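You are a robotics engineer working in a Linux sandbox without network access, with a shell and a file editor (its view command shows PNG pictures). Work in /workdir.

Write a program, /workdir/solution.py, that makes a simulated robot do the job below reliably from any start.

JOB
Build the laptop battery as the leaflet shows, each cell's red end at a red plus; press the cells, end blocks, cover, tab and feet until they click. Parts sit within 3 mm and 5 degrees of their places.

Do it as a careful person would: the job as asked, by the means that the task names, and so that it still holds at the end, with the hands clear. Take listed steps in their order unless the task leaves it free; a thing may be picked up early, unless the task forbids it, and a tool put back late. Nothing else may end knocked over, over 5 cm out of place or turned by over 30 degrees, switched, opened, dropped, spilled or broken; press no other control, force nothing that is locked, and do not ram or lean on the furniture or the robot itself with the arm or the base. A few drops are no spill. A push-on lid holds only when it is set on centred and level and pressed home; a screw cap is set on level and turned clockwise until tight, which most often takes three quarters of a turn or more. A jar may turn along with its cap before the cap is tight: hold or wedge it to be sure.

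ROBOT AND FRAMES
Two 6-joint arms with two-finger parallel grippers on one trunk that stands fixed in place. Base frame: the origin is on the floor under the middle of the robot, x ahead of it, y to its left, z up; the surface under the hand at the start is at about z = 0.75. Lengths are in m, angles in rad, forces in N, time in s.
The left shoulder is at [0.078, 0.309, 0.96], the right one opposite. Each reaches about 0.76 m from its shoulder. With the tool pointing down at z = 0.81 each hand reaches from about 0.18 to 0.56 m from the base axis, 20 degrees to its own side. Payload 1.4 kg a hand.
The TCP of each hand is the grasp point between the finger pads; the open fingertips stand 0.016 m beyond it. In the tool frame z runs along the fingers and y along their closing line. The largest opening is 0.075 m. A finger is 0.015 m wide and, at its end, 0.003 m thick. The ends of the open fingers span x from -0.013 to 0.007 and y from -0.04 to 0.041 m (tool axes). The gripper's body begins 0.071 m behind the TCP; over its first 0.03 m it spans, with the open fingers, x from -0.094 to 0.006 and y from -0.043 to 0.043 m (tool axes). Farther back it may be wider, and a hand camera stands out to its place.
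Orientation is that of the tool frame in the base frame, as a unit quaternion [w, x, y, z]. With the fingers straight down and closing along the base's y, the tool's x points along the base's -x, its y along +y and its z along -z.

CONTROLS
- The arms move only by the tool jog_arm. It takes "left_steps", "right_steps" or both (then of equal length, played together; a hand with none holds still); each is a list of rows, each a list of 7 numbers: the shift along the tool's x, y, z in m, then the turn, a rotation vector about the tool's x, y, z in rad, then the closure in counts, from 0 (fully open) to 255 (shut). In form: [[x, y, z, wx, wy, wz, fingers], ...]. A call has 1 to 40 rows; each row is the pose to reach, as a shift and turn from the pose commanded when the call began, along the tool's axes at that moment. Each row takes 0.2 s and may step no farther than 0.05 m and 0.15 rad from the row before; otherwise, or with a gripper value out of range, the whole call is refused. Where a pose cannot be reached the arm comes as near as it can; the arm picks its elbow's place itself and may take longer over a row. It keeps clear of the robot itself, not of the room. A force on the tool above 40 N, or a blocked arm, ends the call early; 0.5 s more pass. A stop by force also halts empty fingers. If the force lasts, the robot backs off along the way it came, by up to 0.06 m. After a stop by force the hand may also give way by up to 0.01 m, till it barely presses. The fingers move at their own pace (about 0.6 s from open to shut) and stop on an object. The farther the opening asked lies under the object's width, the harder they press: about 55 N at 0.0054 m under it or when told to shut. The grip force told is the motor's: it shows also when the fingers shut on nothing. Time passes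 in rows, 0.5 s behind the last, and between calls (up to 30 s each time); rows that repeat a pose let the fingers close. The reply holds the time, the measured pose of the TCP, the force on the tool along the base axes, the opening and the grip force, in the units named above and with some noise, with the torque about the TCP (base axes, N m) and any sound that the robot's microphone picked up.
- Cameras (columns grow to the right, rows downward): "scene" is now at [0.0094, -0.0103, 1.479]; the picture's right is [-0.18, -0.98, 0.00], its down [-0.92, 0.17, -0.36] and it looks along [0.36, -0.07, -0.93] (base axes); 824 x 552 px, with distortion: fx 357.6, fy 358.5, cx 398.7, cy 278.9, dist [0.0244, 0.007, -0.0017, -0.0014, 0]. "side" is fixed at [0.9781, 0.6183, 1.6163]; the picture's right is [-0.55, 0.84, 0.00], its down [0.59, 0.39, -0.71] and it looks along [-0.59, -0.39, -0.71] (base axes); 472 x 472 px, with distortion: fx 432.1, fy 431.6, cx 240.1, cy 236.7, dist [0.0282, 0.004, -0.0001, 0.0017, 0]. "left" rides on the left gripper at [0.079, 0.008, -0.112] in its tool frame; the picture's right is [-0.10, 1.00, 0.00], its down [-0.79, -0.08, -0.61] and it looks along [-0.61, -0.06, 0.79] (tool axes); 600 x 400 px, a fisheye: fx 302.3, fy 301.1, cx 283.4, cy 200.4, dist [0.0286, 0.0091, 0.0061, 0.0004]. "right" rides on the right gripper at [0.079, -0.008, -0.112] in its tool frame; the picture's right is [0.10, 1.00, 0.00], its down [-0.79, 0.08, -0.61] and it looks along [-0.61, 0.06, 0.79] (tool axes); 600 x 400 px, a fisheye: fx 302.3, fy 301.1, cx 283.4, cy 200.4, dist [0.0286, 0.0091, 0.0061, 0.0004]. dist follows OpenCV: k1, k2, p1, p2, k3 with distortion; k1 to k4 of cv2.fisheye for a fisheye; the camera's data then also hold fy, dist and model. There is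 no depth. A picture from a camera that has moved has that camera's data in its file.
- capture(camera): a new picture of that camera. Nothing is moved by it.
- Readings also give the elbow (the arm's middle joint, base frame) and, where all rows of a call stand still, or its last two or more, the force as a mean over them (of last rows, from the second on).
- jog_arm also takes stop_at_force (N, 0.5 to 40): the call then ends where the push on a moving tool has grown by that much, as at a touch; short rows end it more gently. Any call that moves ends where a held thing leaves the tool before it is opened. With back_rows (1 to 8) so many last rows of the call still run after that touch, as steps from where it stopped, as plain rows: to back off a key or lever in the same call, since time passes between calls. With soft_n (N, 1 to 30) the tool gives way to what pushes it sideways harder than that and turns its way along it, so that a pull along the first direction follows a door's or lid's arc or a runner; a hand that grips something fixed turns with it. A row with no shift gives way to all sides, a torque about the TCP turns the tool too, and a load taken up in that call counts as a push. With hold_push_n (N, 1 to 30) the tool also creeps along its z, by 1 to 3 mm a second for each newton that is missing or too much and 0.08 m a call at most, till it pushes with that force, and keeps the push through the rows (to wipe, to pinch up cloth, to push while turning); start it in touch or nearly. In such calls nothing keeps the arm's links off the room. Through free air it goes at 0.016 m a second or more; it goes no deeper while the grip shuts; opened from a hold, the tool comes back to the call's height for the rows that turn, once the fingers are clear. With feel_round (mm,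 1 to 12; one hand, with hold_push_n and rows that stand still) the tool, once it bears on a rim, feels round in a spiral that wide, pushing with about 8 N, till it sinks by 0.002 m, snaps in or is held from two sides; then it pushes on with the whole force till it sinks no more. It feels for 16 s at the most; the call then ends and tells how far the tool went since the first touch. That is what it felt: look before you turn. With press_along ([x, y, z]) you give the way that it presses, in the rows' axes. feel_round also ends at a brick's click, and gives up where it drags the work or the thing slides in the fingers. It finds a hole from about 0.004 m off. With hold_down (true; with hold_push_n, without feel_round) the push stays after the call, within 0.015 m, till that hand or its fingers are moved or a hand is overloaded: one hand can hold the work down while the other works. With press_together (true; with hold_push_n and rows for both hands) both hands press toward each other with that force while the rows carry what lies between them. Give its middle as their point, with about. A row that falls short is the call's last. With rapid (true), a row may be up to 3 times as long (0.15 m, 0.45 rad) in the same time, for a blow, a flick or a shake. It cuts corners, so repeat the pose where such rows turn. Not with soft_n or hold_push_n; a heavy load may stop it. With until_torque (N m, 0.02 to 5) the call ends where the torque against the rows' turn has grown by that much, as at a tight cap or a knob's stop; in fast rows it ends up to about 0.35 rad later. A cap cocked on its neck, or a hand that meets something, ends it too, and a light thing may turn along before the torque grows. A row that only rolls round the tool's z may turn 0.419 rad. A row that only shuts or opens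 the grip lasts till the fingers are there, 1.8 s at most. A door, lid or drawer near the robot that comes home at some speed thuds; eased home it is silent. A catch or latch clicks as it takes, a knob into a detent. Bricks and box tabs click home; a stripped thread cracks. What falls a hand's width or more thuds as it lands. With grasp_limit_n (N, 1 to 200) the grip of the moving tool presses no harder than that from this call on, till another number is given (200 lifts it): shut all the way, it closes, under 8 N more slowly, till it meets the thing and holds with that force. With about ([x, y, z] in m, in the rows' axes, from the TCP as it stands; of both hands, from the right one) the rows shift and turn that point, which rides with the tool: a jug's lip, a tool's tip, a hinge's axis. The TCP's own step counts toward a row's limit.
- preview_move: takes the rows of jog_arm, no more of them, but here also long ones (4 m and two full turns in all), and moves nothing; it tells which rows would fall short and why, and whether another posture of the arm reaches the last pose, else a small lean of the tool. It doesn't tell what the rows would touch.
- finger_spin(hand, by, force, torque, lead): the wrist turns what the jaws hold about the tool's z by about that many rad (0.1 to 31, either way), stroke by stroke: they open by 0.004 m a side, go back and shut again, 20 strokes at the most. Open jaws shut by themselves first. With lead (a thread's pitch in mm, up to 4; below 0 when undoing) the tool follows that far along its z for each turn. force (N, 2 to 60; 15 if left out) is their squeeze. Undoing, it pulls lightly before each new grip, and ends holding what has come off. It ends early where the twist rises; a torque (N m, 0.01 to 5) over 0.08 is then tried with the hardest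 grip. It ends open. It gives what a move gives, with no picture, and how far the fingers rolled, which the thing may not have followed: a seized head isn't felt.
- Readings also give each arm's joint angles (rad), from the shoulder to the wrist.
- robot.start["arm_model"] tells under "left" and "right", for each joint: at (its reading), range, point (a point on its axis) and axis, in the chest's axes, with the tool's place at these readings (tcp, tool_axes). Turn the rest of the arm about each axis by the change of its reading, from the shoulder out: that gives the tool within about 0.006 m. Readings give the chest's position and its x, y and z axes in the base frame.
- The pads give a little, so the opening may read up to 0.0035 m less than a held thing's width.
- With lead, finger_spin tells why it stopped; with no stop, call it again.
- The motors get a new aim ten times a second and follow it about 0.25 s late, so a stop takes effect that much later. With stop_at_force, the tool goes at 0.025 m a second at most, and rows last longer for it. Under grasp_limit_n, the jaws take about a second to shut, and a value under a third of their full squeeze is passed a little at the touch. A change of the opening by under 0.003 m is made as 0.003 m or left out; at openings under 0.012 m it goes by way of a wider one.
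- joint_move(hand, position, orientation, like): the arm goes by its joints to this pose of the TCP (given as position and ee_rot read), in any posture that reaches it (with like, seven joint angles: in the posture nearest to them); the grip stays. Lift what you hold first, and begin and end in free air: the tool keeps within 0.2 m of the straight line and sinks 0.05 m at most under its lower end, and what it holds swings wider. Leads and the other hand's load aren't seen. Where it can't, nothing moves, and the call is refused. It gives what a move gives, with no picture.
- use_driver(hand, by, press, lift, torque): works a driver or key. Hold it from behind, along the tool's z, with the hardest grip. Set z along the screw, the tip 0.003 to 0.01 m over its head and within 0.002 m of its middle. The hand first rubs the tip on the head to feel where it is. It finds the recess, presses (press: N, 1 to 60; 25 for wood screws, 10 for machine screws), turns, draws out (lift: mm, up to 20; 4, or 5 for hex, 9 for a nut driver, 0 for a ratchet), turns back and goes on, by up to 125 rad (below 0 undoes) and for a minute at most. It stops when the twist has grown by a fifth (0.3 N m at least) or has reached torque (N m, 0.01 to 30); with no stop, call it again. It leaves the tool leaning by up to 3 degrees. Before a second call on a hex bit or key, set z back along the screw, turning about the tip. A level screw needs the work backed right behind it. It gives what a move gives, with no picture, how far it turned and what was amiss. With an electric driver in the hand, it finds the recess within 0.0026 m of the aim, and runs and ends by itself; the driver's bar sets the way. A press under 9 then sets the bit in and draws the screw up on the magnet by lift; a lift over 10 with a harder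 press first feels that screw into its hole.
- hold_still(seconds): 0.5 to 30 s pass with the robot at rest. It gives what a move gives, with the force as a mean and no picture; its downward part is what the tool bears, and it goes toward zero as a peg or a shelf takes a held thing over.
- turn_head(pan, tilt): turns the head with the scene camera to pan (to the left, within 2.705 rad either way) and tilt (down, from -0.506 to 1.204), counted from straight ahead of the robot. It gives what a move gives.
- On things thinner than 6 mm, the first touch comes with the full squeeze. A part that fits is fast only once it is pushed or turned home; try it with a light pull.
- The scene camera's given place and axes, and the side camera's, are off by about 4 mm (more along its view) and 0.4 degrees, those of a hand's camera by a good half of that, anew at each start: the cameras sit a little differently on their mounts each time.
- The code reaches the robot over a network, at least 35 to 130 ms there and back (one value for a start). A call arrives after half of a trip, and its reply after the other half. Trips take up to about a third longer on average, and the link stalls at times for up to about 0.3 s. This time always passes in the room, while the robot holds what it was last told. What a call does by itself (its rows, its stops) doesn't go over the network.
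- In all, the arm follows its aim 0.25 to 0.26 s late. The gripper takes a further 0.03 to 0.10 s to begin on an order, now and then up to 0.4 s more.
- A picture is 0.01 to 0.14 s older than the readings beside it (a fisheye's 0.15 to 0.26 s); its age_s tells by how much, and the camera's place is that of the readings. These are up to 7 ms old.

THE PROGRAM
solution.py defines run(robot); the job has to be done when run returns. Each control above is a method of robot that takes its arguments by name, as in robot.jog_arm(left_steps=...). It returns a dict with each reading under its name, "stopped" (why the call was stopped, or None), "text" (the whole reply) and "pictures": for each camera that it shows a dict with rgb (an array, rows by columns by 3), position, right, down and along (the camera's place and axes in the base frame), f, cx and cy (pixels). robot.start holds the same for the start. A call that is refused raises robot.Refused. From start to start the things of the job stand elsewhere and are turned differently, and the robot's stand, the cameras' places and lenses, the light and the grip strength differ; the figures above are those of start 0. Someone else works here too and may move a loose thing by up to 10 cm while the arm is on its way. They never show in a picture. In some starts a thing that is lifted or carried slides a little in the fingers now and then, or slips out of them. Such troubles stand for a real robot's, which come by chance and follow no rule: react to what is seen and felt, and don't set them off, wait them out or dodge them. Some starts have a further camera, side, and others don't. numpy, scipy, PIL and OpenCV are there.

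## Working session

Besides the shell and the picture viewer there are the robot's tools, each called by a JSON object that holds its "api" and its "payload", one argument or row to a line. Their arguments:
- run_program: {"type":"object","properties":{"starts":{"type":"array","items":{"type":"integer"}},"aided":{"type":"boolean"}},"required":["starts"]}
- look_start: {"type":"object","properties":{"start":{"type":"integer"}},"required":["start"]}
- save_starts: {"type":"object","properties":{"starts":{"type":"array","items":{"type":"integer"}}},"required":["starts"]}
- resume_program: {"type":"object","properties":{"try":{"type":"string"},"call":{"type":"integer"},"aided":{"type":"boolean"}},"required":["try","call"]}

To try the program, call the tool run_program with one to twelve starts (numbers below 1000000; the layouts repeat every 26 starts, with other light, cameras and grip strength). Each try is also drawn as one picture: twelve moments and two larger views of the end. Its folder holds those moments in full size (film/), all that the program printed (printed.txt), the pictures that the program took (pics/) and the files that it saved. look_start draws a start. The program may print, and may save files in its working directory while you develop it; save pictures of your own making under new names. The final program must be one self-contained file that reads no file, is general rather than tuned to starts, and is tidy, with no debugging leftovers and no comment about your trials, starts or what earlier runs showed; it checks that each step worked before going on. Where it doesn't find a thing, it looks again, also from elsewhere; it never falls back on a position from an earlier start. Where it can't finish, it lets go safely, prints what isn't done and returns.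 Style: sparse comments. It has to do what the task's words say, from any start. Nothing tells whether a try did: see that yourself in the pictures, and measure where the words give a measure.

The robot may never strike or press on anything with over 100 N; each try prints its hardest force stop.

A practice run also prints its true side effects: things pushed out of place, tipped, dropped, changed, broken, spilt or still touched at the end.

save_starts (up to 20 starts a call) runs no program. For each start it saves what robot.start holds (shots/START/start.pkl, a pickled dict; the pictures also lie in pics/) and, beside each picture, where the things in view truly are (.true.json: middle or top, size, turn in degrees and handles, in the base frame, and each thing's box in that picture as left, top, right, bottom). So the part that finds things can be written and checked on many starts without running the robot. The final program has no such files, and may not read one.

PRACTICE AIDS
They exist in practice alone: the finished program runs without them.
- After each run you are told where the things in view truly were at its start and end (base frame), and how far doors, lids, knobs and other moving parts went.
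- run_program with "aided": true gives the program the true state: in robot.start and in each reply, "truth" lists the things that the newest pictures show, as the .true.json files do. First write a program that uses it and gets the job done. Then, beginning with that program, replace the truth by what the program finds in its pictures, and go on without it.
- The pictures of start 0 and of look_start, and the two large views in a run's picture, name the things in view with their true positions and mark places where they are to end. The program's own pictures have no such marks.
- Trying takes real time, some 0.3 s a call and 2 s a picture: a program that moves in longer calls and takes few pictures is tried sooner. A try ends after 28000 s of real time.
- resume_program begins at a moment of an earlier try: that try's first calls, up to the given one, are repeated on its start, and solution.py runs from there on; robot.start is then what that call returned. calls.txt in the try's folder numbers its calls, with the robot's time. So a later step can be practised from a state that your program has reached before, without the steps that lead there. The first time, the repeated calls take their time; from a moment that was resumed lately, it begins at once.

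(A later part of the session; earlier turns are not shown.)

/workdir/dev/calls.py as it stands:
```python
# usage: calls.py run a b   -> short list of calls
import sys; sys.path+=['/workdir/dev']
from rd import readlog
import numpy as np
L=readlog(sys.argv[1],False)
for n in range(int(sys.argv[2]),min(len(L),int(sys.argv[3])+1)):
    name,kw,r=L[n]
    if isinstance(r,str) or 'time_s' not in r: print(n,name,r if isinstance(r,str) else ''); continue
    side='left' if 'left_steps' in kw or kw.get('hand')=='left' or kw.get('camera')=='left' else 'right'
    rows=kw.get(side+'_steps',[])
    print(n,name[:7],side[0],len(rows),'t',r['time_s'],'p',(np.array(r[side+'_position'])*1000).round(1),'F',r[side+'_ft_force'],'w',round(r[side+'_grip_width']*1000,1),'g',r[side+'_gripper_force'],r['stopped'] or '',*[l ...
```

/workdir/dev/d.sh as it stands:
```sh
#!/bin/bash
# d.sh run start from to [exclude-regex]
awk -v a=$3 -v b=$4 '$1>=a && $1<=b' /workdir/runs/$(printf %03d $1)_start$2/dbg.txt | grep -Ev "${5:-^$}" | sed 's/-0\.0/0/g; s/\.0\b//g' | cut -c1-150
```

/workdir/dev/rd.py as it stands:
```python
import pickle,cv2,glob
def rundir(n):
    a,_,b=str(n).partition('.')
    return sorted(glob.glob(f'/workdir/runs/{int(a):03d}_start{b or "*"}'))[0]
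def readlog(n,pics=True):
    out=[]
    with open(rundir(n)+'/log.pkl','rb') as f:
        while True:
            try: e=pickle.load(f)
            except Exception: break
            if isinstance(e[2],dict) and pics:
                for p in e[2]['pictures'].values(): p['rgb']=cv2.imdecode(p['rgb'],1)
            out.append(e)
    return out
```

```bash
cd /workdir && cat src/60_arm.py
```

```text
# ---------------------------------------------------------------- the arms

STIFFNESS = np.array([80.0, 80, 80, 10, 10, 10])
DRAG, DRAG_PER_LOAD = np.array([7, 8, 7, 10, 11.5, 12.5]) / 1000, np.array([0, 1.8, 1.3, 6, 6, 0]) / 1000
DROOP, LATE_ROWS = np.array([0, 4.5, 3.5, -1, 0, 0]) / 1000, np.array([0, 0, 0, 0.6, 0.6, 0.6])
OPEN, PAD_GIVE, GOOD_FIT = 75.0, 0.7, 0.3


class Trouble(Exception):
    """A step did not go as planned."""


class OutOfReach(Trouble):
    """A pose was not even tried."""


def weight_torques(chain, q):
    T, points, axes = chain.frames(q)
    middles = np.array([points[0], points[1:3].mean(0), points[2:4].mean(0), points[3:5].mean(0),
                        *apply(T, [(-44, 0, -140), (-25, 0, -88)])])
    weights = np.array([0, 1.3, 1.0, 0.45, 0.35, 0.58]) * 9.81e-3
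    moments = np.array([weights[j:] @ (middles[j:] - points[j]) for j in range(6)])
    return moments[:, 0] * axes[:, 1] - moments[:, 1] * axes[:, 0]


def lever(start, end):
    """Turns a step of a rigid thing at one point into its step at another."""
    L = np.eye(6)
    L[:3, 3:] = np.cross(end - start, np.eye(3))
    return L


def way_out(T):
    """The direction nearest to straight up in which open fingers slide off a part."""
    closing = T[..., :3, 1]
    return unit(EZ - closing * closing[..., 2:])


def strain(q):
    """How awkward a posture is: a stretched arm aims badly. Infinite where it is out of range."""
    room = np.minimum(q - JOINT_LOW, JOINT_HIGH - q)
    cost = 6 * np.maximum(1.1 - q[..., 2], 0) ** 2 + np.sum(np.maximum(0.4 - room, 0), -1)
    return np.where(np.all(room > (0.1, 0.1, 0.22, 0.1, 0.1, 0.1), -1), cost, np.inf)


class Calibration:
    """A Kalman filter for how the true tool pose follows from the joint readings.

    Its rows of six: the arm's stand, joint zeros, sag, backlash, the tool's seat, and two passing errors.
    """
    PRIOR = np.array([[11, 11, 4, 0.008, 0.008, 0.01], [0.016, 0.016, 0.016, 0.035, 0.035, 0.055],
                      [0, 0.0004, 0.001, 0.003, 0.003, 0], [0.001, 0, 0, 0.0015, 0.0015, 0.0015],
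                      [0.6, 0.4, 0.6, 0.004, 0.004, 0.004]])
    PASSING = np.array([[0.002, 0.001, 0.001, 0.002, 0.002, 0.004], [0.4, 0.4, 0.4, 0.001, 0.001, 0.001]])

    def __init__(self, chain, bench_pose):
        self.chain, self.stand = chain, inv(bench_pose) @ pose(chain.root)
        self.x = np.zeros((7, 6))
        self.x[2:4] = np.array([[0, 0.8, 0.5, 9, 3, 0], [2, 0, 0, 1, 1, 3]]) / 1000
        self.P = np.diag(np.vstack([self.PRIOR, self.PASSING]).ravel() ** 2)

    @property
    def base(self):
        return nudged(self.stand, self.x[0]) @ pose(-self.chain.root)

    @property
    def seat(self):
        return nudged(np.eye(4), self.x[4] + self.x[6])

    def factors(self, q, heading):
        load = weight_torques(self.chain, q)
        return np.array([np.ones(6), load, np.tanh(load / 0.03 - 2 * heading), np.zeros(6), np.ones(6)])

    def bend(self, q, heading):
        return np.sum(self.x[1:6] * self.factors(q, heading), 0)

    def tool(self, q, heading):
        return self.base @ self.chain.forward(q + self.bend(q, heading)) @ self.seat

    def rough_joints(self, T):
        return self.chain.inverse(inv(self.base) @ T @ inv(self.seat)) - self.x[1]

    def joints(self, T, heading):
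        q = self.rough_joints(T)
        return q + self.x[1] - self.bend(q, heading) if np.all(np.isfinite(q)) else q

    def sensitivity(self, q, heading):
        T = self.tool(q, heading)
        by_joint = np.kron(np.eye(2), self.stand[:3, :3]) @ self.chain.jacobian(q + self.x[1])
        blocks = [lever(self.stand[:3, 3], T[:3, 3])] + [by_joint * f for f in self.factors(q, heading)]
        blocks[4] = np.kron(np.eye(2), T[:3, :3])
        return np.hstack(blocks + [blocks[4]])

    def restart(self, q, heading, T):
        """Gives up its certainty and jumps to the tool's pose as seen."""
        P, H = np.diag(np.vstack([self.PRIOR, self.PASSING]).ravel() ** 2), self.sensitivity(q, heading)
        gain = P @ H.T @ np.linalg.inv(H @ P @ H.T + spread(1.5, 0.5))
        for _ in range(2):
            self.x += (gain @ offset(T, self.tool(q, heading))).reshape(-1, 6)
        self.P = P - gain @ H @ P

    def fade(self, keep, size=1.0):
        """Lets the passing errors decay to this share, and allows for new ones."""
        scale = np.r_[np.ones(30), np.full(12, keep)]
        self.x[5:] *= keep
        self.P = self.P * np.outer(scale, scale)
        self.P += np.diag(np.r_[self.PRIOR.ravel() * 0.02, self.PASSING.ravel() * size] ** 2) * (1 - keep ** 2)


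class Arm:
    """Moves one hand in the work frame, leading each joint by what its friction holds back."""

    def __init__(self, robot, side):
        self.robot, self.side, self.chain = robot, side, Chain(side)
        self.calibration, self.heard = None, []
        self.heading, self.trim = np.zeros(6), np.zeros((3, 6))
        self.take(robot.start)
        self.command, self.in_step, self.seen_at = self.q, False, self.q
        self.opening, self.load, self.hold, self.parked = OPEN, None, None, True
        self.parking = self.chain.inverse(pose((200, -430 * self.chain.sign, 960)) @ turned(EY, np.pi))
        self.ready = np.r_[0.1 * self.chain.sign, self.parking[1:]]
        self.mount = inv(self.read_pose) @ told_pose(robot.start["pictures"][side])

    def take(self, reply):
        w, x, y, z = reply[self.side + "_ee_rot"]
        self.read_pose = pose(np.array(reply[self.side + "_position"]) * 1000, Rotation.from_quat([x, y, z, w]).as_matrix())
        q = self.chain.joints(reply[self.side + "_joint angles"])
        J = self.chain.jacobian(q)[:3]
        miss = self.read_pose[:3, 3] - self.chain.forward(q)[:3, 3]
        self.q = q + J.T @ np.linalg.solve(J @ J.T + 1e4 * np.eye(3), miss)
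        self.width = reply[self.side + "_grip_width"] * 1000
        self.force = np.array(reply[self.side + "_ft_force"])
        self.reply = reply
        self.heard += [line for line in reply.get("text", "").splitlines() if line.startswith("heard")]

    @property
    def tool(self):
        return self.calibration.tool(self.q, self.heading)

    def joints_for(self, T, heading=None):
        q = self.calibration.joints(T, self.heading if heading is None else heading)
        if not np.all((q > JOINT_LOW) & (q < JOINT_HIGH)):
            raise OutOfReach(f"the {self.side} hand cannot reach")
        return q

    def lifted(self, shift):
        """Joint angles that lift the tool by the shift or, at the end of its reach, by the shoulder alone."""
        try:
            return self.joints_for(pose(shift) @ self.tool)
        except Trouble:
            return self.q - np.eye(6)[1] * norm(shift) / 500

    def strain_at(self, T):
        room = self.chain.room(inv(self.calibration.base) @ T)
        return np.where(room > 0, strain(self.calibration.rough_joints(T)) + (np.maximum(25 - room, 0) / 10) ** 3, np.inf)

    def pointing(self, point, in_tool, twist=0.0, lean=0.0, facing=None):
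        """The pose that puts a point of the tool on a point, leaning out little more than asked, and its cost."""
        x, y, _ = point - self.calibration.stand[:3, 3] if facing is None else facing
        leans = np.arange(lean, 49, 2) * DEG
        poses = np.array([pose(point, EZ * np.arctan2(y, x)) @ turned(EY, np.pi - a) for a in leans])
        poses = poses @ turned(EZ, twist * DEG) @ pose(-np.array(in_tool))
        costs = self.strain_at(poses) + 2 * leans
        costs[[LEAFLET.distance(apply(T, hand_outline(OPEN))).min() < 10 for T in poses]] = np.inf
        return poses[costs.argmin()], costs.min()

    def lead(self, q, heading):
        drag = DRAG + DRAG_PER_LOAD * np.abs(weight_torques(self.chain, q))
        return heading * drag - DROOP + self.trim[heading.astype(int), range(6)]

    def swing(self, q):
        """A joint move, which also makes the commanded pose known."""
        T = self.chain.forward(q)
        self.take(self.robot.joint_move(hand=self.side, position=(T[:3, 3] / 1000).tolist(),
                                        orientation=np.roll(Rotation.from_matrix(T[:3, :3]).as_quat(), 1).tolist()))
        self.command, self.in_step = q, not self.reply["stopped"]

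    def send(self, commands, **options):
        """Plays joint commands, a row each, with more rows where a step is too long."""
        rows = [self.command]
        for q in np.clip(commands, JOINT_LOW, JOINT_HIGH):
            step = offset(self.chain.forward(q), self.chain.forward(rows[-1]))
            rows += list(np.linspace(rows[-1], q, 2 + int(max(norm(step[:3]) / 45, norm(step[3:]) / 0.14)))[1:])
        for first in range(1, len(rows), 40):
            back = inv(self.chain.forward(self.command))
            steps = [offset(back @ self.chain.forward(q), np.eye(4)) / (1000, 1000, 1000, 1, 1, 1) for q in rows[first:first + 40]]
            counts = float(np.clip(255 * (1 - self.opening / OPEN), 0, 255))
            self.take(self.robot.jog_arm(**{self.side + "_steps": [[*s.tolist(), counts] for s in steps]}, **options))
            self.command = rows[first:first + 40][-1]
            if self.reply["stopped"] or "out of reach" in self.reply["text"]:
                self.command, self.in_step = self.q, False
                raise Trouble(f"the {self.side} arm stopped short: {self.reply['stopped'] or 'out of reach'}")

    def follow(self, legs, rest=2):
        """Goes through (joint readings, mm per row) legs and learns from where the last one ends."""
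        commands, start, run = [], self.q, np.zeros(6)
        for end, pace in legs:
            step = offset(self.chain.forward(end), self.chain.forward(start))
            count = 1 + int(max(norm(step[:3]), 300 * norm(step[3:]), 300 * np.abs(end - start).max()) / pace)
            heading = np.where(np.abs(end - start) > 0.0015, np.sign(end - start), self.heading)
            run, self.heading = run * (heading == self.heading) + np.abs(end - start), heading
            commands += list(np.linspace(start + self.lead(start, heading), end + self.lead(end, heading), count + 1)[1:])
            start = end
        self.send(commands + commands[-1:] * rest)
        if rest > 1 and np.abs(start - self.q).max() > 0.06:
            self.command, self.in_step = self.q, False
            raise Trouble(f"the {self.side} arm did not arrive")
        if rest > 1 and pace < 10:
            self.trim[self.heading.astype(int), range(6)] += 0.25 * np.clip(start - self.q, -0.01, 0.01) * (run > 0.012)

    def go(self, T, pace=40.0, rest=2):
        """A joint-space move that eases in over its last stretch."""
        end = self.joints_for(T)
        way = max(norm(T[:3, 3] - self.tool[:3, 3]), 300 * np.abs(end - self.q).max(), 1)
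        legs = [(end + (self.q - end) * left / way, min(pace, fast)) for left, fast in ((32, 40), (12, 20)) if way > left + 3]
        self.follow(legs + [(end, min(pace, 4.5))], rest)

    def land(self, T):
        """Comes down to a pose, again if the joints stick too far from it."""
        trim = self.trim.copy()
        for slack in (1.3, 1.6, 2.0, 3.0):
            self.go(T, 5)
            miss = offset(self.tool, T)
            note("landed", miss)
            if abs(miss[2]) < slack and norm(miss[:2]) < slack + 1:
                return
            self.back_off(12)
        self.trim = trim
        raise Trouble(f"something is in the way of the {self.side} hand")

    def lowest(self, T):
        return apply(T, self.outline)[:, 2].min()

    @property
    def outline(self):
        held = [apply(self.hold, self.load.kind.hull.corners)] if self.load else []
        return np.vstack([hand_outline(max(self.width, self.opening)), *held])

    @property
    def held_solids(self):
        return moved(self.load.model, self.tool @ self.hold) if self.load else []

    def cruise(self, end, height):
        """Rises to the height and swings to the joint angles, over what is low and round the leaflet."""
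        if self.lowest(self.tool) < height - 6:
            self.follow([(self.lifted(EZ * (height - self.lowest(self.tool))), 20)], rest=0)
        outline, path = self.outline, np.linspace(self.q, end, 3 + int(np.abs(end - self.q).max() / 0.11))[1:-1]
        for q in path:
            for _ in range(50):
                points = apply(self.calibration.tool(q, self.heading), outline)
                if LEAFLET.distance(points).min() < 30:
                    q[0] -= 0.01
                elif points[:, 2].min() < height - 3 or min(clearance(points, LAPTOPS), self.chain.room(self.chain.forward(q))) < 14:
                    q[1] -= 0.01
                else:
                    break
        self.follow([(q, 42) for q in path] + [(end, 15)])

    def bear(self, legs, point):
        """Goes through (pose, force, rows) legs, bearing with that force on what a point of the tool touches."""
        commands, last, start = [], self.q, self.q
        for T, force, rows in legs:
            q = self.joints_for(T)
            torques = force @ lever(T[:3, 3], apply(T, point))[:3] @ self.calibration.sensitivity(q, self.heading)[:, 6:12] / 1000
            end = q + (1 / STIFFNESS + self.calibration.x[2]) * torques
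            self.heading = np.where(np.abs(end - start) > 0.002, np.sign(end - start), self.heading)
            self.heading[1] = 1
            path = np.linspace(start, end, rows + 1)[1:] + self.lead(q, self.heading)
            commands += [*path[:-1] + (q - last) / rows * LATE_ROWS, path[-1]]
            last, start = q, end
        self.send(commands)

    def back_off(self, distance=25.0):
        self.follow([(self.lifted(distance * way_out(self.tool)), 12)], rest=1)

    def regain_step(self):
        """After a stop the commanded pose is unknown: rises into free air and sets it anew."""
        for attempt in range(4):
            if self.in_step:
                return
            with contextlib.suppress(Trouble):
                if self.lowest(self.tool) < 50:
                    self.send([self.lifted(30 * EZ)] * 2)
            with contextlib.suppress(self.robot.Refused):
                self.swing(self.q + (self.parking - self.q) * attempt / 3)

    def grip(self, opening, **options):
        self.opening = opening
        self.send([self.command] * 2, **options)

    def picture(self):
        view = View(self.robot.capture(camera=self.side)["pictures"][self.side], self.mount)
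        view.hide(hand_solids(self.width)[:5], 3)
        self.calibration.fade(0.9 * np.exp(-norm(self.q - self.seen_at) / 0.3))
        self.seen_at, view.T = self.q, self.tool @ self.mount
        return view

    def fit_mount(self, view):
        """Finds where the camera sits from the outline of the open fingers; blending two pictures evens out what lies behind."""
        blend = View(self.robot.start["pictures"][self.side], self.mount)
        blend.rgb = (blend.rgb + view.rgb) @ np.full((3, 3), 1 / 6, np.float32)
        blend.hide([box((-94, 7), both(65), (-68, -53))], 8)
        fingers, backdrop = finger_solids(OPEN), [box(both(2000), both(2000), (300, 310), GREY)]
        fits = [align(blend, fingers, pose(depth * self.mount[:3, 2]), spread(2, 0.2), backdrop, 2.5) for depth in (-5, 0, 5)]
        fit = align(blend, fingers, max(fits, key=lambda fit: fit.score).T, spread(2, 0.1), backdrop, 2.0, search=False)
        note("mount", fit.score, fit.T)
        return inv(fit.T) @ self.mount

    def relocate(self, view, bench, battery, others):
        """Seeks the camera's pose far and wide, and starts the calibration anew if one fits clearly better."""
        trial, fits = copy.copy(view), []
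        for cov in (spread(0.7, 0.2), spread(11, 3), spread(8, 2), spread(5, 1)):
            pivot = pose(apply(trial.T, 120 * EZ))
            fits.append(align(trial, moved(bench + battery, inv(pivot)), pivot, cov, others, 4.0))
            trial.T = pivot @ inv(fits[-1].T) @ trial.T
        if fits[-1].count > (300 if fits[0].score < 0.35 else 700) and fits[-1].score > max(1.25 * fits[0].score, 0.42):
            before, after = (align(seen, bench, np.eye(4), spread(1, 0.3), battery + others, 4.0) for seen in (view, trial))
            note("RELOCATE", *(f"{f.score:.2f}/{f.count}" for f in (fits[0], fits[-1], before, after)), offset(trial.T @ inv(self.mount), self.tool))
            if after.score > before.score or before.count < 40:  # else it is the shell that has moved
                self.calibration.restart(self.q, self.heading, trial.T @ inv(self.mount))
                view.T = self.tool @ self.mount

    def register(self, view, body, others):
        """Fits a body to the picture and shares the correction between the body and the calibration."""
        filter_ = self.calibration
        H = lever(self.tool[:3, 3], body.T[:3, 3]) @ filter_.sensitivity(self.q, self.heading)
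        S = H @ filter_.P @ H.T + body.cov + spread(0.12, 0.04)
        fit = align(view, body.model, body.T, S, others, 4.0)
        if fit.score > GOOD_FIT:
            gain = np.linalg.inv(S)
            pull, learnt = gain @ offset(fit.T, body.T), gain @ (S - fit.cov) @ gain
            filter_.x -= (filter_.P @ H.T @ pull).reshape(-1, 6)
            filter_.P -= filter_.P @ H.T @ learnt @ H @ filter_.P
            body.T, body.cov = nudged(body.T, body.cov @ pull), body.cov - body.cov @ learnt @ body.cov
            view.T = self.tool @ self.mount
        self.last_fit = fit  # dbg
```

```bash
cd /workdir && cat src/40_world.py
```

```text
# ---------------------------------------------------------------- the bench and the kit

MAT, BROWN, WOOD, PINK = (98, 128, 154), (90, 65, 35), (150, 135, 100), (175, 145, 150)
DARK, SLATE, GREY, METAL, CREAM = (42, 42, 42), (70, 70, 73), (156, 155, 158), (150, 145, 135), (228, 222, 212)
RED, MAROON, ORANGE, YELLOW = (195, 60, 52), (156, 68, 66), (224, 113, 66), (232, 198, 70)
GREEN, BLUE, GOLD = (88, 168, 96), (70, 110, 180), (135, 130, 140)
MAT_HEIGHT, TABLE, FLOOR = 760.0, -10.0, 3.0
MAT_X, MAT_Y, TABLE_RIGHT, TABLE_FRONT = (-320.0, 320.0), (-145.0, 65.0), 417.6, -184.7
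OUTWARD, MAT_EDGES = np.array([-EX, EX, -EY, EY]), np.abs([*MAT_X, *MAT_Y])
SHELL_HALF = np.array([134.2, 29.5])
BAYS = [(x, y) for y in (17.3, -17.3) for x in (-69.0, 0.0, 69.0)]
RAILS = list(itertools.product((-182.3, -278.45), (-97.8, -39.9, 18)))
COVER_HEIGHT, COVER_RAISE = 13.15, 10.8
CLIPS = [(-82.3, 0.0, 8.8, 13.75), (82.3, 0.0, 8.8, 13.75), (0.0, 13.1, 13.8, 7.7)]
SIDES = list(itertools.product((1, -1), repeat=2))


def decal(x, y, z, colour):
    return box(x, y, (z, z + 0.1), colour)


def bench_solids():
    on_mat = pose((0, np.mean(MAT_Y), 0))
    solids = [box((-900, TABLE_RIGHT), (TABLE_FRONT, 600), (-40, TABLE), WOOD)]
    solids += [rounded_box(320, 105, z, 1.5, colour).moved(on_mat) for z, colour in (((TABLE, -0.5), BROWN), ((-0.5, 0), MAT))]
    for s, t in SIDES:
        solids += [box((s * 135.7, s * 141), (t * 13.9, t * 36.2), (0, 5.9), CREAM),
                   box((s * 118.7, s * 135.7), (t * 31, t * 36.2), (0, 5.9), CREAM)]
    for (x, y), s in itertools.product(RAILS, (-8.1, 8.1)):
        solids.append(box(both(22, x), both(1.85, y + s), (0, 2.45), PINK))
    return solids


LEAFLET = Solid([(-350, -24, TABLE), (-418, 175, TABLE), (-800, -185, TABLE), (-860, 30, TABLE),
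                 (-400, 110, 260), (-425, 175, 260), (-840, -40, 260), (-860, 30, 260)], None)
LAPTOPS = [box((-410, -48), (93, 600), (TABLE, 22)), box((-60, 335), (98, 600), (TABLE, 18)), box((10, 140), (190, 600), (0, 90))]
PAPER = box((-70, TABLE_RIGHT), (77, 600), (-20, TABLE + 0.2))
CLUTTER = LAPTOPS + [LEAFLET, PAPER]
PLATFORM = box((-75, 156), both(410), (860, 895))


def shell_solids():
    solids = [box(both(134.2), both(29.5), (0, FLOOR), SLATE)]
    for s in (1, -1):
        solids += [box(both(134.2), (s * 26.8, s * 29.5), (FLOOR, 10.5), SLATE),
                   box((s * 130.7, s * 134.2), both(26.8), (FLOOR, 10.5), SLATE),
                   box((s * 125.9, s * 130.8), both(26.5), (FLOOR, 14), SLATE),
                   box(both(103.5), (s * 5.1, s * 7.75), (FLOOR, 10.9), SLATE),
                   box(both(1.45, s * 103.5), both(7.9), (FLOOR, 10.9), SLATE),
                   box((-124.1, -106.5), (s * 15.5, s * 18.2), (FLOOR, 10.3), SLATE),
                   box((106.5, 124.1), (s * 18.5, s * 21.2), (FLOOR, 10.3), SLATE)]
        solids += [box(both(1.45, x), (s * 7.9, s * 23.4), (FLOOR, 13), METAL) for x in (-103.5, -34.5, 34.5, 103.5)]
    solids += [box(both(1.55, x), both(5.1), (FLOOR, 10.9), SLATE) for x in (-92.15, 32.1, 50.85, 85.15)]
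    for x, y in BAYS:
        solids += [decal(both(5.1, x + 24), both(1.3, y), FLOOR, RED), decal(both(1.3, x + 24), both(5.1, y), FLOOR, RED),
                   decal(both(5.1, x - 24), both(1.3, y), FLOOR, CREAM)]
    return solids


def cover_solids():
    top = COVER_HEIGHT / 2
    solids = [box(x, both(29.5), both(top), SLATE) for x in ((-134.3, -120.3), (-111.2, 107.95), (123.6, 134.3))]
    solids.append(decal(both(55.4), (-25.2, -2.75), top, CREAM))
    for s in (1, -1):
        solids += [box((-120.3, -111.2), (s * 10.65, s * 29.5), both(top), SLATE),
                   box((107.95, 123.6), (s * 14.8, s * 29.5), both(top), SLATE)]
    for (s, t), (x, y, a, b) in itertools.product(SIDES, CLIPS):
        solids += [box((x + s * a, x + s * (a + 1.6)), (y + t * (b - 3.75), y + t * (b + 1.6)), (top, top + 1.9), (75, 75, 82)),
                   box((x + s * (a - 3.75), x + s * a), (y + t * b, y + t * (b + 1.6)), (top, top + 1.9), (75, 75, 82))]
    return solids


def cuboid(size, colour=None):
    return box(*(both(side / 2) for side in size), colour)


class Kind:
    """What one sort of part looks like, in a frame at its middle that is the work frame's once it is seated.

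    Its marks tell its top from its underside.
    """

    def __init__(self, name, size, colour, marks=(), solids=None):
        self.name, self.size, self.colour, self.marks = name, np.array(size, float), np.array(colour, float), list(marks)
        self.hull = rod(both(size[0] / 2), size[1] / 2, colour) if name == "cell" else cuboid(size, colour)
        self.solids = self.marks + (solids or [self.hull])
        self.sample_skin(400)

    def sample_skin(self, count):
        """Spreads points over the surface, each with its normal, colour and area."""
        sides = np.vstack([np.eye(3), -np.eye(3)])
        areas = np.tile(self.size.prod() / self.size, 2)
        outward = np.repeat(sides, np.round(count * areas / areas.sum()).astype(int), 0)
        scatter = np.outer(np.arange(len(outward)), (0.8191725, 0.6710436, 0.5497005)) % 1 - 0.5
        starts = np.where(outward == 0, scatter * self.size, outward * (self.size / 2 + 2))
        hits = [cast(self.solids, start, -side[None]) for start, side in zip(starts, outward)]
        depth, index = np.array([hit[0][0] for hit in hits]), np.array([hit[2][0] for hit in hits])
        starts, outward, depth, index = (values[index >= 0] for values in (starts, outward, depth, index))
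        self.points = starts - depth[:, None] * outward
        self.normals = self.hull.normals[np.argmax(self.points @ self.hull.normals.T + self.hull.offsets, 1)]
        self.colours = np.array([self.solids[i].colour for i in index], np.float32)
        self.marked = index < len(self.marks)
        self.areas = areas.sum() / count / np.abs(self.normals).sum(1)


CELL = Kind("cell", (65, 18, 18), GREEN, solids=[rod((-32.5, 22.5), 9, GREEN), rod((22.5, 32.5), 9, RED)])
GAUGE = Kind("gauge", (20, 30, 15), CREAM, [decal(both(3), both(1.5, y), 7.5, GREEN) for y in (-7.5, -2.5, 2.5, 7.5)])
BLOCK = Kind("block", (20, 36, 15), BLUE, [decal(both(6), both(1, 4 * k), 7.5, GOLD) for k in range(-3, 4)])
BOARD = Kind("board", (120, 9, 18), MAROON, [decal(both(7, x), both(2.5), 9, SLATE) for x in (-45, -15, 15, 45)],
             [cuboid((120, 9, 18), MAROON)] + [box(both(8, x), both(4.6), both(4), SLATE) for x in (-45, -15, 15, 45)])
CUTOUT = Kind("cutout", (30, 9, 18), YELLOW, [box(both(4), both(4.6), (3, 9.1), METAL)],
              [cuboid((30, 9, 18), YELLOW), box(both(4), both(4.6), both(3), METAL)])
COVER = Kind("cover", (268.6, 59, COVER_HEIGHT), SLATE, solids=cover_solids())
FOOT = Kind("foot", (16, 26, 11), GREY)
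TAB = Kind("tab", (26, 14, 10), ORANGE)

FINGER_TIP = 15.8
FINGER_RINGS = [[(5.8, 0.1, 15.5), (5.8, 2.75, 15.5), (-6.2, 0.1, 16.1), (-6.2, 2.75, 16.1)],
                [(5.8, 0.1, -10.7), (5.8, 7.35, -10.7), (-26.8, 0.45, -10.7), (-26.8, 7.35, -10.7)],
                [(5.8, 4.0, -53.0), (5.8, 24.8, -53.0), (-59.1, 1.3, -53.0), (-59.1, 24.8, -53.0)]]
FINGERS = {s: [Solid(np.array(a + b) * (1, s, 1), DARK) for a, b in zip(FINGER_RINGS, FINGER_RINGS[1:])] for s in (1, -1)}


def finger_solids(width):
    return [solid.moved(pose((0, s * width / 2, 0))) for s in (1, -1) for solid in FINGERS[s]]


def hand_solids(width):
    """Fingers, gripper body, finger rail, motor, and camera."""
    return finger_solids(width) + [box((-94, 7), both(max(45, width / 2 + 26)), (-100, -68)), box((-94, -85), both(32), (-68, -57)),
                                   box((-76, -12), both(32), (-200, -100)), box((58, 104), both(27), (-142, -98))]


def hand_points():
    """Points along the edges of the shut hand, and the side to which each moves as it opens."""
    points, sides = [], []
    for solid, side, pitch in zip(hand_solids(0), (1, 1, -1, -1, 0, 0, 0, 0), (3.5, 18, 3.5, 18, 14, 20, 60, 16)):
        for a, b in solid.corners[solid.edges[solid.sharp, :2]]:
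            line = np.linspace(a, b, 2 + int(norm(b - a) / pitch))
            points, sides = points + list(line), sides + [side] * len(line)
    points, first = np.unique(points, axis=0, return_index=True)
    return points, np.array(sides)[first]


HAND_POINTS, HAND_SIDES = hand_points()


def hand_outline(width):
    return HAND_POINTS + np.multiply.outer(width, HAND_SIDES / 2)[..., None] * EY


class Body:
    """Something rigid on the bench: its pose T and the covariance of that pose."""

    def __init__(self, model, T, cov):
        self.model, self.T, self.cov = model, T, cov

    @property
    def solids(self):
        return moved(self.model, self.T)


class Part(Body):
    """A loose part, with the close-up charts that show it where it now lies and the grasps that have missed it there.

    Its top is presumed to face up or, if it has toppled off the mat, away from the mat.
    """

    def __init__(self, kind, T):
        super().__init__(kind.solids, T, None)
        self.kind, self.charts, self.sure, self.detours, self.missed = kind, [], False, 0, []
        self.top, self.tries, self.presses = EZ + 0.6 * OUTWARD[np.argmax(OUTWARD @ self.place - MAT_EDGES)], 0, 0

    @property
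    def place(self):
        return self.T[:3, 3]

    @property
    def hull(self):
        return self.kind.hull.moved(self.T)
```

```bash
cd /workdir && rm -rf runs/044_start100/pics/1[0-9][0-9][0-9][0-9]_* runs/044_start100/pics/[1-9][0-9][0-9][0-9]_* ; ls runs/044_start100/pics | wc -l; ls -la runs/044_start100/; grep -n "=====\|TROUBLE" runs/044_start101/dbg.txt | cut -c1-110 | tail -16; sed -n '/^def right_way_up/,/^def /p' src/55_find.py
```

```text
460
total 1570916
drwxr-xr-x   4 agent agent       4096 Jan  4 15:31 .
drwxr-xr-x 151 agent agent       4096 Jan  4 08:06 ..
-rw-r--r--   1 agent agent     357421 Jan  1  1970 calls.txt
-rw-r--r--   1 agent agent     971582 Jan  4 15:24 dbg.txt
drwxr-xr-x   2 agent agent       4096 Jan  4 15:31 film
-rw-r--r--   1 agent agent    1465535 Jan  1  1970 film.png
-rw-r--r--   1 agent agent 1487805464 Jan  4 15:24 log.pkl
drwxr-xr-x   2 agent agent     266240 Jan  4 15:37 pics
-rw-r--r--   1 agent agent        906 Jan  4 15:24 printed.txt
-rw-r--r--   1 agent agent     112217 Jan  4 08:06 solution.py
-rw-r--r--   1 agent agent  117592216 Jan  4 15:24 vposes.pkl
331:342 ===== left foot 
366:394 ===== right foot 
381:413 TROUBLE something is in the way of the right hand 
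402:441 TROUBLE something is in the way of the right hand 
426:477 TROUBLE the grasp of the foot failed 
439:490 TROUBLE there is no way to grasp the foot 
485:569 TROUBLE there is no way to grasp the foot 
496:581 TROUBLE there is no way to grasp the foot 
505:591 TROUBLE there is no way to grasp the foot 
514:601 TROUBLE there is no way to grasp the foot 
536:640 TROUBLE there is no way to grasp the foot 
545:650 TROUBLE there is no way to grasp the foot 
554:660 TROUBLE there is no way to grasp the foot 
565:673 TROUBLE there is no way to grasp the foot 
583:711 TROUBLE no foot is to be seen 
630:796 TROUBLE no foot is to be seen 
def right_way_up(part, T):
    """The pose or its flip: whichever the marks bear out, else the one whose top faces as presumed."""
    def marking(T):
        strength, area = np.array([chart.marking(part.kind, T) for chart in part.charts] + [(0.15 + 0.01 * T[:3, 2] @ part.top, 1.0)]).T
        return np.average(strength, weights=area)
    return max((T, T @ turned(EX, np.pi)), key=marking)


def find_parts(chart, wanted, known, doubted):
```

```bash
cd /workdir && dev/d.sh 44 101 394 492 "found|shell"; python3 - <<'E'
import glob
print(sorted(glob.glob('runs/044_start101/pics/*'))[0:2])
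E
cat dev/cu.py | head -40; cat dev/build.py; ls dev
```

```text
394 ===== right foot 
396 look l 0.52/74 0.68/249 [0.2 0.4 0.7 0.2 0 0] 
396 measure foot 0.47 True [94.9 81.6 -2 -68.1 -90 0] TRUE [93.9 83.8 -2] y32 t90
396 refine foot 0.50/91 True [94.8 81.7 -2.1 -164.8 -88.7 96.5] TRUE [93.9 83.8 -2] y32 t90
398 look l 0.82/41 0.82/259 [0.1 -0.1 -1 -0.1 -0.1 0] 
398 measure foot 0.55 True [95.1 82.2 -2 -67.9 -90 0] TRUE [93.9 83.8 -2] y32 t90
398 refine foot 0.48/98 True [94.8 82.5 -2.2 -9.8 -89.9 -57.8] TRUE [93.9 83.8 -2] y32 t90
398 plan right 15.55 False take [100.3 71.5 8.7 172.1 39.9 -72.7] leave [102.3 -115 19 180 40 0] 
405 RELOCATE 0.23/612 0.56/616 0.22/103 0.50/98 [-2.4 -9.2 -0.4 0 0.2 0.2] 
405 look r 0.50/93 0.57/534 [-2.5 -8.9 -0.9 -0.4 0.3 0.3] 
405 refine foot 0.60/53 True [96.1 81.9 -2.4 -167.8 -89.5 99.7] TRUE [93.9 83.8 -2] y32 t90
406 landed [-2 -0.8 6.1 0.1 0.2 0.2] 
408 landed [0.1 6.1 0.3 1 0.6 -0.5] 
410 landed [1.5 4.5 1.4 1 0.4 0.1] 
412 landed [2.4 4.6 2.5 0.5 0.3 -0.4] 
413 TROUBLE something is in the way of the right hand 
416 RELOCATE 0.27/586 0.65/619 0.40/255 0.66/286 [2.1 7.9 -1.2 0.5 -0.2 -0.1] 
416 look r 0.67/284 0.63/404 [2.1 7.9 -1.2 0.4 -0.2 -0.1] 
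419 head view 0.61 
422 look l 0.74/212 0.76/372 [-0.4 -0.5 0.7 0 0 0] 
424 look l 0.50/73 0.63/235 [0.4 0.2 0.6 0.1 0 0] 
424 measure foot 0.48 True [95 81.7 -2 111.6 -90 0] TRUE [93.9 83.8 -2] y32 t90
424 refine foot 0.51/91 True [94.9 81.8 -2.2 -150.7 -88.7 82.7] TRUE [93.9 83.8 -2] y32 t90
426 look l 0.82/39 0.83/251 [0.3 -0.1 -1.1 -0.1 0 0] 
426 measure foot 0.52 True [95.2 82.2 -2 -68.3 -90 0] TRUE [93.9 83.8 -2] y32 t90
426 refine foot 0.47/98 True [94.9 82.5 -2.2 -66 -89.9 -1.8] TRUE [93.9 83.8 -2] y32 t90
426 plan right 17.69 False take [100.4 71.5 8.7 172 39.8 -72.9] leave [102.3 -115 19 180 40 0] 
433 RELOCATE 0.22/597 0.55/600 0.24/99 0.53/90 [-3 -9.5 0.9 0 0.1 0.2] 
433 look r 0.52/90 0.57/537 [-3 -9.7 1.2 0.1 0.1 0.2] 
433 refine foot 0.65/67 True [95.3 83.1 -2.2 -170.4 -89.4 102.8] TRUE [93.9 83.8 -2] y32 t90
434 landed [-6 3.1 12.1 1.5 0.7 0.7] 
436 landed [0.6 3.7 3 1 0.3 -0.3] 
438 landed [0.9 3.6 4.8 0.7 0.4 0] 
440 landed [1.1 6.1 1.2 1.2 0.5 -0.4] 
441 TROUBLE something is in the way of the right hand 
444 RELOCATE 0.18/458 0.68/506 0.26/232 0.69/229 [3.1 10.4 -0.6 0.1 -0.1 -0.2] 
444 look r 0.69/228 0.67/312 [3.1 10.5 -0.7 0 -0.1 -0.2] 
450 look l 0.70/484 0.63/416 [-0.4 0.1 0.5 0.1 0 0] 
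453 head view 0.62 
456 look l 0.72/213 0.76/374 [-0.1 -0.5 0.4 0 0 0] 
458 look l 0.42/69 0.46/260 [0.4 -0.1 0.3 0 0 0] 
458 measure foot 0.57 True [93.1 86.4 -1.7 -171 -87.7 107.6] TRUE [92.2 88.9 -2] y-157 t90
458 refine foot 0.50/104 True [93.4 86.8 -2.1 -167.9 -87 104.2] TRUE [92.2 88.9 -2] y-157 t90
460 look l 0.75/51 0.81/278 [0.1 -0.4 -1.6 -0.1 0 0.1] 
460 measure foot 0.63 True [93 87.4 -2 -64.1 -90 0] TRUE [92.2 88.9 -2] y-157 t90
460 refine foot 0.61/73 True [93.3 87.7 -2.5 -157.1 -87.8 93.3] TRUE [92.2 88.9 -2] y-157 t90
460 plan right 20.06 False take [98.5 75 9.9 -173.1 41.7 -59] leave [104.2 -115 20 180 44 0] 
467 RELOCATE 0.21/681 0.57/648 0.43/108 0.61/110 [-2.6 -8.1 0.3 -0.5 0.2 0.2] 
467 look r 0.63/116 0.56/558 [-2.7 -8 0.2 -0.7 0.2 0.2] 
467 refine foot 0.64/48 True [94.2 87.5 -2.7 -159 -87.7 95.3] TRUE [92.2 88.9 -2] y-157 t90
468 landed [-5.6 1.9 7.7 1.1 0.6 0.7] 
470 landed [-4.3 0.2 4.2 0.5 0.3 0.4] 
472 landed [-3.7 0.9 2.4 0.7 0.2 0.1] 
474 landed [-3.3 0.3 2.2 0.4 0.1 0.3] 
475 width 0.00 26.00 6.00 
477 TROUBLE the grasp of the foot failed 
480 RELOCATE 0.24/568 0.66/611 0.21/246 0.67/278 [2.3 8.3 -0.6 0.6 -0.3 -0.2] 
480 look r 0.67/286 0.60/401 [2.3 8.2 -0.6 0.6 -0.3 -0.2] 
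483 head view 0.62 
486 look l 0.71/200 0.76/372 [-0.3 0 0.6 0 0 0.1] 
488 look l 0.60/72 0.68/255 [0.3 0.1 0.7 0.1 -0.1 0] 
488 measure foot 0.69 True [94.1 101.1 -1.8 -178.8 -87.8 122.9] TRUE [93.3 103.8 -2] y-137 t90
488 refine foot 0.58/37 True [94.5 101.9 -1.5 100.8 -87.7 -158.3] TRUE [93.3 103.8 -2] y-137 t90
490 look l 0.67/44 0.80/264 [0.2 0 -1.2 0 0 0] 
490 measure foot 0.79 True [94.2 101.5 -1.8 149.8 -89.2 152.7] TRUE [93.3 103.8 -2] y-137 t90
490 refine foot 0.62/35 True [94.7 102.1 -1.3 95.8 -86.6 -153] TRUE [93.3 103.8 -2] y-137 t90
490 TROUBLE there is no way to grasp the foot 
492 look l 0.64/62 0.71/389 [-0.4 -0.2 -0.8 0.1 0.1 -0.1] 
['runs/044_start101/pics/000_left.json', 'runs/044_start101/pics/000_left.png']
# usage: cu.py run x y z r n1 n2 ... [/ run x y z r n...]   close-ups (r=0: whole pictures)
exec(open('/workdir/dev/common.py').read())
ims=[]
for g in ' '.join(sys.argv[1:]).split('/'):
    a=g.split(); V=runviews(a[0]); c=np.array(list(map(float,a[1:4]))); r=float(a[4])
    for n in a[5:]:
        if r: ims.append(closeup(V[int(n)],c,r,330,tag=f'{a[0]} {n}'))
        else:
            im=cv2.resize(V[int(n)].rgb[...,::-1].clip(0,255).astype(np.uint8),(600,400)); cv2.putText(im,f'{a[0]} {n}',(2,14),0,.5,(0,255,255)); ims.append(im)
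sheet(ims,cols=min(len(ims),4 if r else 2))
import sys,glob,re
src=''.join(open(f).read().rstrip('\n')+'\n\n\n' for f in sorted(glob.glob('/workdir/src/*.py'))).rstrip('\n')+'\n'
if 'final' in sys.argv:
    src=''.join(l for l in src.splitlines(True) if not(l.strip().startswith('note(') or l.rstrip().endswith('# dbg')))
else:
    src+=open('/workdir/dev/logwrap.py').read()+'\n'+'\n'.join(sys.argv[1:])+'\n'
compile(src,'s','exec'); open('/workdir/solution.py','w').write(src); print(len(src.splitlines()),'lines')
__pycache__
arm0.py
ba.py
base0.py
build.py
calls.py
cam.py
common.py
crop.py
cu.py
d.sh
dry.py
ed.py
geo.py
hot.py
hp.py
logwrap.py
mont.py
rd.py
replay.py
s.sh
split.py
tr.py
trial.py
truth.py
x_base.py
```

```bash
cd /workdir && python3 dev/cu.py 44.101 0 0 0 0 396 398 405 467; python3 dev/calls.py 44.101 404 413 | cut -c1-220
```

```text
404 jog_arm r 8 t 744.3 p [637.9  14.3 807.6] F [-1.8, -0.8, 3.1] w 36.5 g 0.1 
405 capture 
406 jog_arm r 10 t 747.6 p [648.9  10.3 794.8] F [-14.3, -6.7, 4.4] w 36.5 g 0.2 
407 jog_arm r 3 t 748.8 p [652.    9.3 810. ] F [-2.5, 0.5, -3.4] w 36.5 g 0.1 
408 jog_arm r 8 t 751.0 p [655.9   8.7 789.4] F [6.6, 4.1, 3.9] w 36.5 g 0.0 
409 jog_arm r 3 t 752.2 p [656.3   6.7 800.2] F [-1.4, -1.0, -3.6] w 36.5 g 0.0 
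410 jog_arm r 6 t 753.9 p [652.4  10.9 790.5] F [2.7, 0.0, 2.3] w 36.5 g 0.1 
411 jog_arm r 3 t 755.1 p [656.    7.  805.6] F [-5.5, -2.8, -2.7] w 36.5 g 0.1 
412 jog_arm r 8 t 757.3 p [652.8   9.9 791.4] F [-7.1, -3.7, 2.3] w 36.5 g 0.0 
413 jog_arm r 3 t 758.5 p [654.1   6.5 802.4] F [-0.8, -0.1, -2.6] w 36.5 g 0.0 
```

View /workdir/tmp/o1.png

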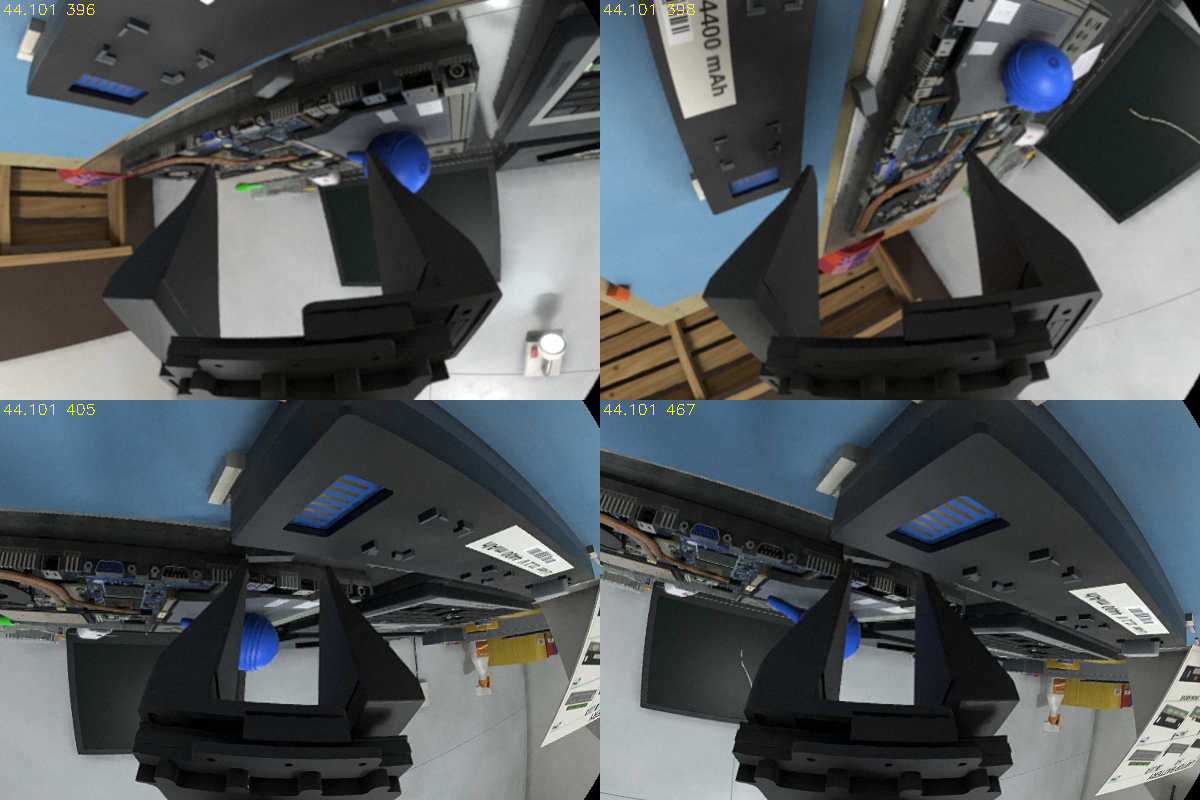

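```bash
cd /workdir && cat dev/common.py | head -70; cat dev/logwrap.py | head -120
```

```text
import sys,glob,pickle,time; sys.path+=['/workdir/dev','/workdir/tmp']
for _f in sorted(glob.glob('/workdir/src/*.py')): exec(compile(open(_f).read(),_f,'exec'))
from truth import load,inwork,workframe
from rd import readlog,rundir
np.set_printoptions(suppress=True,precision=2,linewidth=200)
KINDS_BY={k.name:k for k in (CELL,GAUGE,BLOCK,BOARD,CUTOUT,COVER,FOOT,TAB)}
FR={s:(M0,M,vT) for s,M0,M,vT in pickle.load(open('/workdir/tmp/frames.pkl','rb'))}
def start(s): return pickle.load(open(f'/workdir/shots/{s}/start.pkl','rb'))
def fmt(T): return np.r_[T[:3,3],Rotation.from_matrix(T[:3,:3]).as_euler('xyz',degrees=True)]
def draw(view,solids,others=(),k=2,col=(0,255,255),im=None):
    if im is None: im=cv2.resize((255*(np.clip(view.rgb[:,:,::-1],0,255)/255)**.75).astype(np.uint8),None,fx=k,fy=k,interpolation=cv2.INTER_CUBIC)
    o=Outline(view,list(solids),list(others),np.zeros(3),np.zeros((6,6)),1.0)
    for p in o.pixels:
        x,y=np.round((p+.5)*k-.5).astype(int); im[y,x]=col
    return im
HV=pickle.load(open('/workdir/tmp/handviews.pkl','rb'))
def views(s):
    st=start(s); M0,M,vT=FR[s]; out={}
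    out['scene']=View(st['pictures']['scene'],vT)
    hide=[]
    for cam in ('left','right'):
        T,tool,sc,n=HV[s,cam]
        hide+=moved(hand_solids(75),tool)
        if n>300:
            v=View(st['pictures'][cam],T); v.hide(moved(hand_solids(75)[:5],tool),6); out[cam]=v
    out['scene'].hide(hide,4)
    return out
def trueparts(s):
    return [(KINDS_BY[n],pose(c,EZ*y*DEG),t) for n,c,y,t in inwork(load(s),FR[s][0]) if n!='shell']
def loadviews(run):
    out=[]
    with open(rundir(run)+'/views.pkl','rb') as f:
        while True:
            try: tag,d,extra=pickle.load(f)
            except Exception: break
            v=View.__new__(View); v.__dict__=d; v.rgb=v.rgb.astype(np.float32); out.append((tag,v,extra))
    return out
def closeup(v,c,r=30,n=200,tag='',solids=None):
    z=unit(c-v.eye); x=unit(EX-z*z[0]); y=np.cross(z,x); g=np.linspace(-r,r,n)
    im=cv2.remap(v.rgb,v.project(c+g[None,:,None]*x+g[:,None,None]*y).astype(np.float32),None,cv2.INTER_CUBIC)[...,::-1].clip(0,255).astype(np.uint8).copy()
    for s in solids or []:
        for e in s.edges_from(v.eye):
            d=e-v.eye; p=np.c_[d@x,d@y]/(d@z)[:,None]*norm(c-v.eye); p=((p/r+1)/2*(n-1)*16).round().astype(int); cv2.line(im,tuple(p[0]),tuple(p[1]),(255,0,255),1,cv2.LINE_AA,4)
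    cv2.putText(im,tag,(2,12),0,.42,(0,0,0),3); cv2.putText(im,tag,(2,12),0,.42,(255,255,255)); return im
def sheet(ims,path='/workdir/tmp/o1.png',cols=7):
    ims=list(ims)
    while len(ims)%cols: ims.append(ims[0]*0)
    cv2.imwrite(path,np.vstack([np.hstack(ims[i:i+cols]) for i in range(0,len(ims),cols)]))
def note(*a,**k): pass
def runviews(run):
    L=readlog(run); out={}
    with open(rundir(run)+'/vposes.pkl','rb') as f:
        while True:
            try: n,T,h=pickle.load(f)
            except Exception: break
            v=View(list(L[n][2]['pictures'].values())[0],T); v.hidden=np.unpackbits(h)[:v.hidden.size].reshape(v.hidden.shape); out[n]=v
    return out


# ======== development only ========
import pickle as _pk, time as _tm
class _Log:
    def __init__(s, robot):
        s._r = robot; s.start = robot.start; s.Refused = robot.Refused; s.n = 0; s.old = []; s.truth = s.M = s.yaw = None; s.t = 0
        if globals().get('_REPLAY'):
            import sys; sys.path += ['/workdir/dev']
            from rd import readlog
            s.old = readlog(_REPLAY[0])[:_REPLAY[1] + 1]; s.start = s.old[0][2]
            s.undo = _use_old() if len(_REPLAY) > 2 else []
        s.f = open('log.pkl', 'wb'); s._put('start', {}, s.start)
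    def _put(s, name, kw, r):
        if isinstance(r, dict):
            s.t = r.get('time_s', s.t)
            if r.get('pictures'): s.truth = r.get('truth')
            r = dict(r); r['pictures'] = {c: dict(p, rgb=cv2.imencode('.png', p['rgb'])[1]) for c, p in (r.get('pictures') or {}).items()}
        _pk.dump((name, kw, r), s.f); s.f.flush()
    def __getattr__(s, name):
        def call(**kw):
            s.n += 1
            if s.n < len(s.old):
                assert s.old[s.n][0] == name, ('replay differs', s.n, name)
                r = s.old[s.n][2]; s._put(name, kw, r)
                if s.n == len(s.old) - 1:
                    print('==== live from here')
                    for f, code, defaults in s.undo: f.__code__, f.__defaults__ = code, defaults
                if isinstance(r, str): raise s.Refused(r)
                return r
            try: r = getattr(s._r, name)(**kw)
            except s.Refused as e:
                s._put(name, kw, 'REFUSED ' + str(e)); raise
            s._put(name, kw, r); return r
        return call
def _use_old():
    import types
    from rd import rundir
    ns, undo, G = {}, [], globals(); exec(compile(open(rundir(_REPLAY[0]) + '/solution.py').read().split('# ======== dev')[0], 'old', 'exec'), ns)
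    def swap(old, new):
        old, new = (getattr(f, 'fget', f) for f in (old, new))
        if isinstance(old, types.FunctionType) and old.__code__.co_filename == 'old' and old.__code__.co_freevars == new.__code__.co_freevars:
            undo.append((new, new.__code__, new.__defaults__)); new.__code__, new.__defaults__ = old.__code__, old.__defaults__
    for k, v in ns.items():
        if k == 'run': continue
        if k not in G: G[k] = types.FunctionType(v.__code__, G, k, v.__defaults__) if isinstance(v, types.FunctionType) else v
        elif isinstance(v, type) and v is not G[k]:
            for n, f in vars(v).items():
                if n in vars(G[k]): swap(f, vars(G[k])[n])
                elif isinstance(f, types.FunctionType): setattr(G[k], n, types.FunctionType(f.__code__, G, n, f.__defaults__))
        else: swap(v, G[k])
    return undo
_run = run
def run(robot):
    global _LOG
    _LOG = _Log(robot); t = _tm.time(); c = _tm.process_time()
    try: _run(_LOG)
    finally: print('calls', _LOG.n, 'sim s', round(_LOG.t), 'MB', __import__('resource').getrusage(0).ru_maxrss // 1024, 'real s', round(_tm.time() - t), 'cpu s', round(_tm.process_time() - c))
import warnings as _w; _w.filterwarnings('ignore', 'Gimbal')
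np.set_printoptions(suppress=True, precision=1, linewidth=200)
_NAMES = {'green round cell': 'cell', 'blue contact block': 'block', 'white charge gauge': 'gauge', 'red protection board': 'board', 'yellow thermal cutout': 'cutout', 'black battery cover': 'cover', 'orange release tab': 'tab', 'grey battery foot': 'foot'}
_dbg = None
def _fmt(a):
    if isinstance(a, np.ndarray) and a.shape == (4, 4): a = np.r_[a[:3, 3], Rotation.from_matrix(a[:3, :3]).as_euler('xyz')]
    if isinstance(a, np.ndarray): return '[' + ' '.join(f'{v:.1f}' for v in (a / [1, 1, 1, DEG, DEG, DEG] if a.shape == (6,) else a.ravel())) + ']'
    return f'{a:.2f}' if isinstance(a, (float, np.floating)) else str(a)
def note(*a, view=None, truth=None):
    global _dbg, _vf
    if _dbg is None: _dbg = open('dbg.txt', 'w', buffering=1); _vf = open('vposes.pkl', 'wb')
    extra = ''
    if view is not None: _pk.dump((_LOG.n, view.T, np.packbits(view.hidden)), _vf); _vf.flush()
    if truth is not None and _LOG.truth:
        mat = [t for t in _LOG.truth if 'mat board' in t['name'] and 'centre' in t]
        if mat: _LOG.M = pose(np.r_[np.array(mat[0]['centre'][:2]) * 1000, 760], EZ * mat[0]['yaw'] * DEG) @ pose((0, 40, 0)); _LOG.yaw = mat[0]['yaw']
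        c = [(apply(inv(_LOG.M), np.array(t['centre']) * 1000), t) for t in _LOG.truth if _NAMES.get(t['name']) == truth.name and 'centre' in t and _LOG.M is not None]
        if c:
            p, t = min(c, key=lambda e: norm(e[0] - a[-1][:3, 3])); extra = f"TRUE {_fmt(p)} y{(t.get('yaw', 0) - _LOG.yaw + 180) % 360 - 180:.0f} t{t.get('tilt')}"
    print(_LOG.n, *map(_fmt, a), extra, file=_dbg)
def skip(job, seat):
    if globals().get('_UNTIL') and SEATS.index(seat) > [s.name for s in SEATS].index(_UNTIL): return True
    return bool(globals().get('_ONLY')) and not any(seat.name.startswith(n) for n in _ONLY)
```

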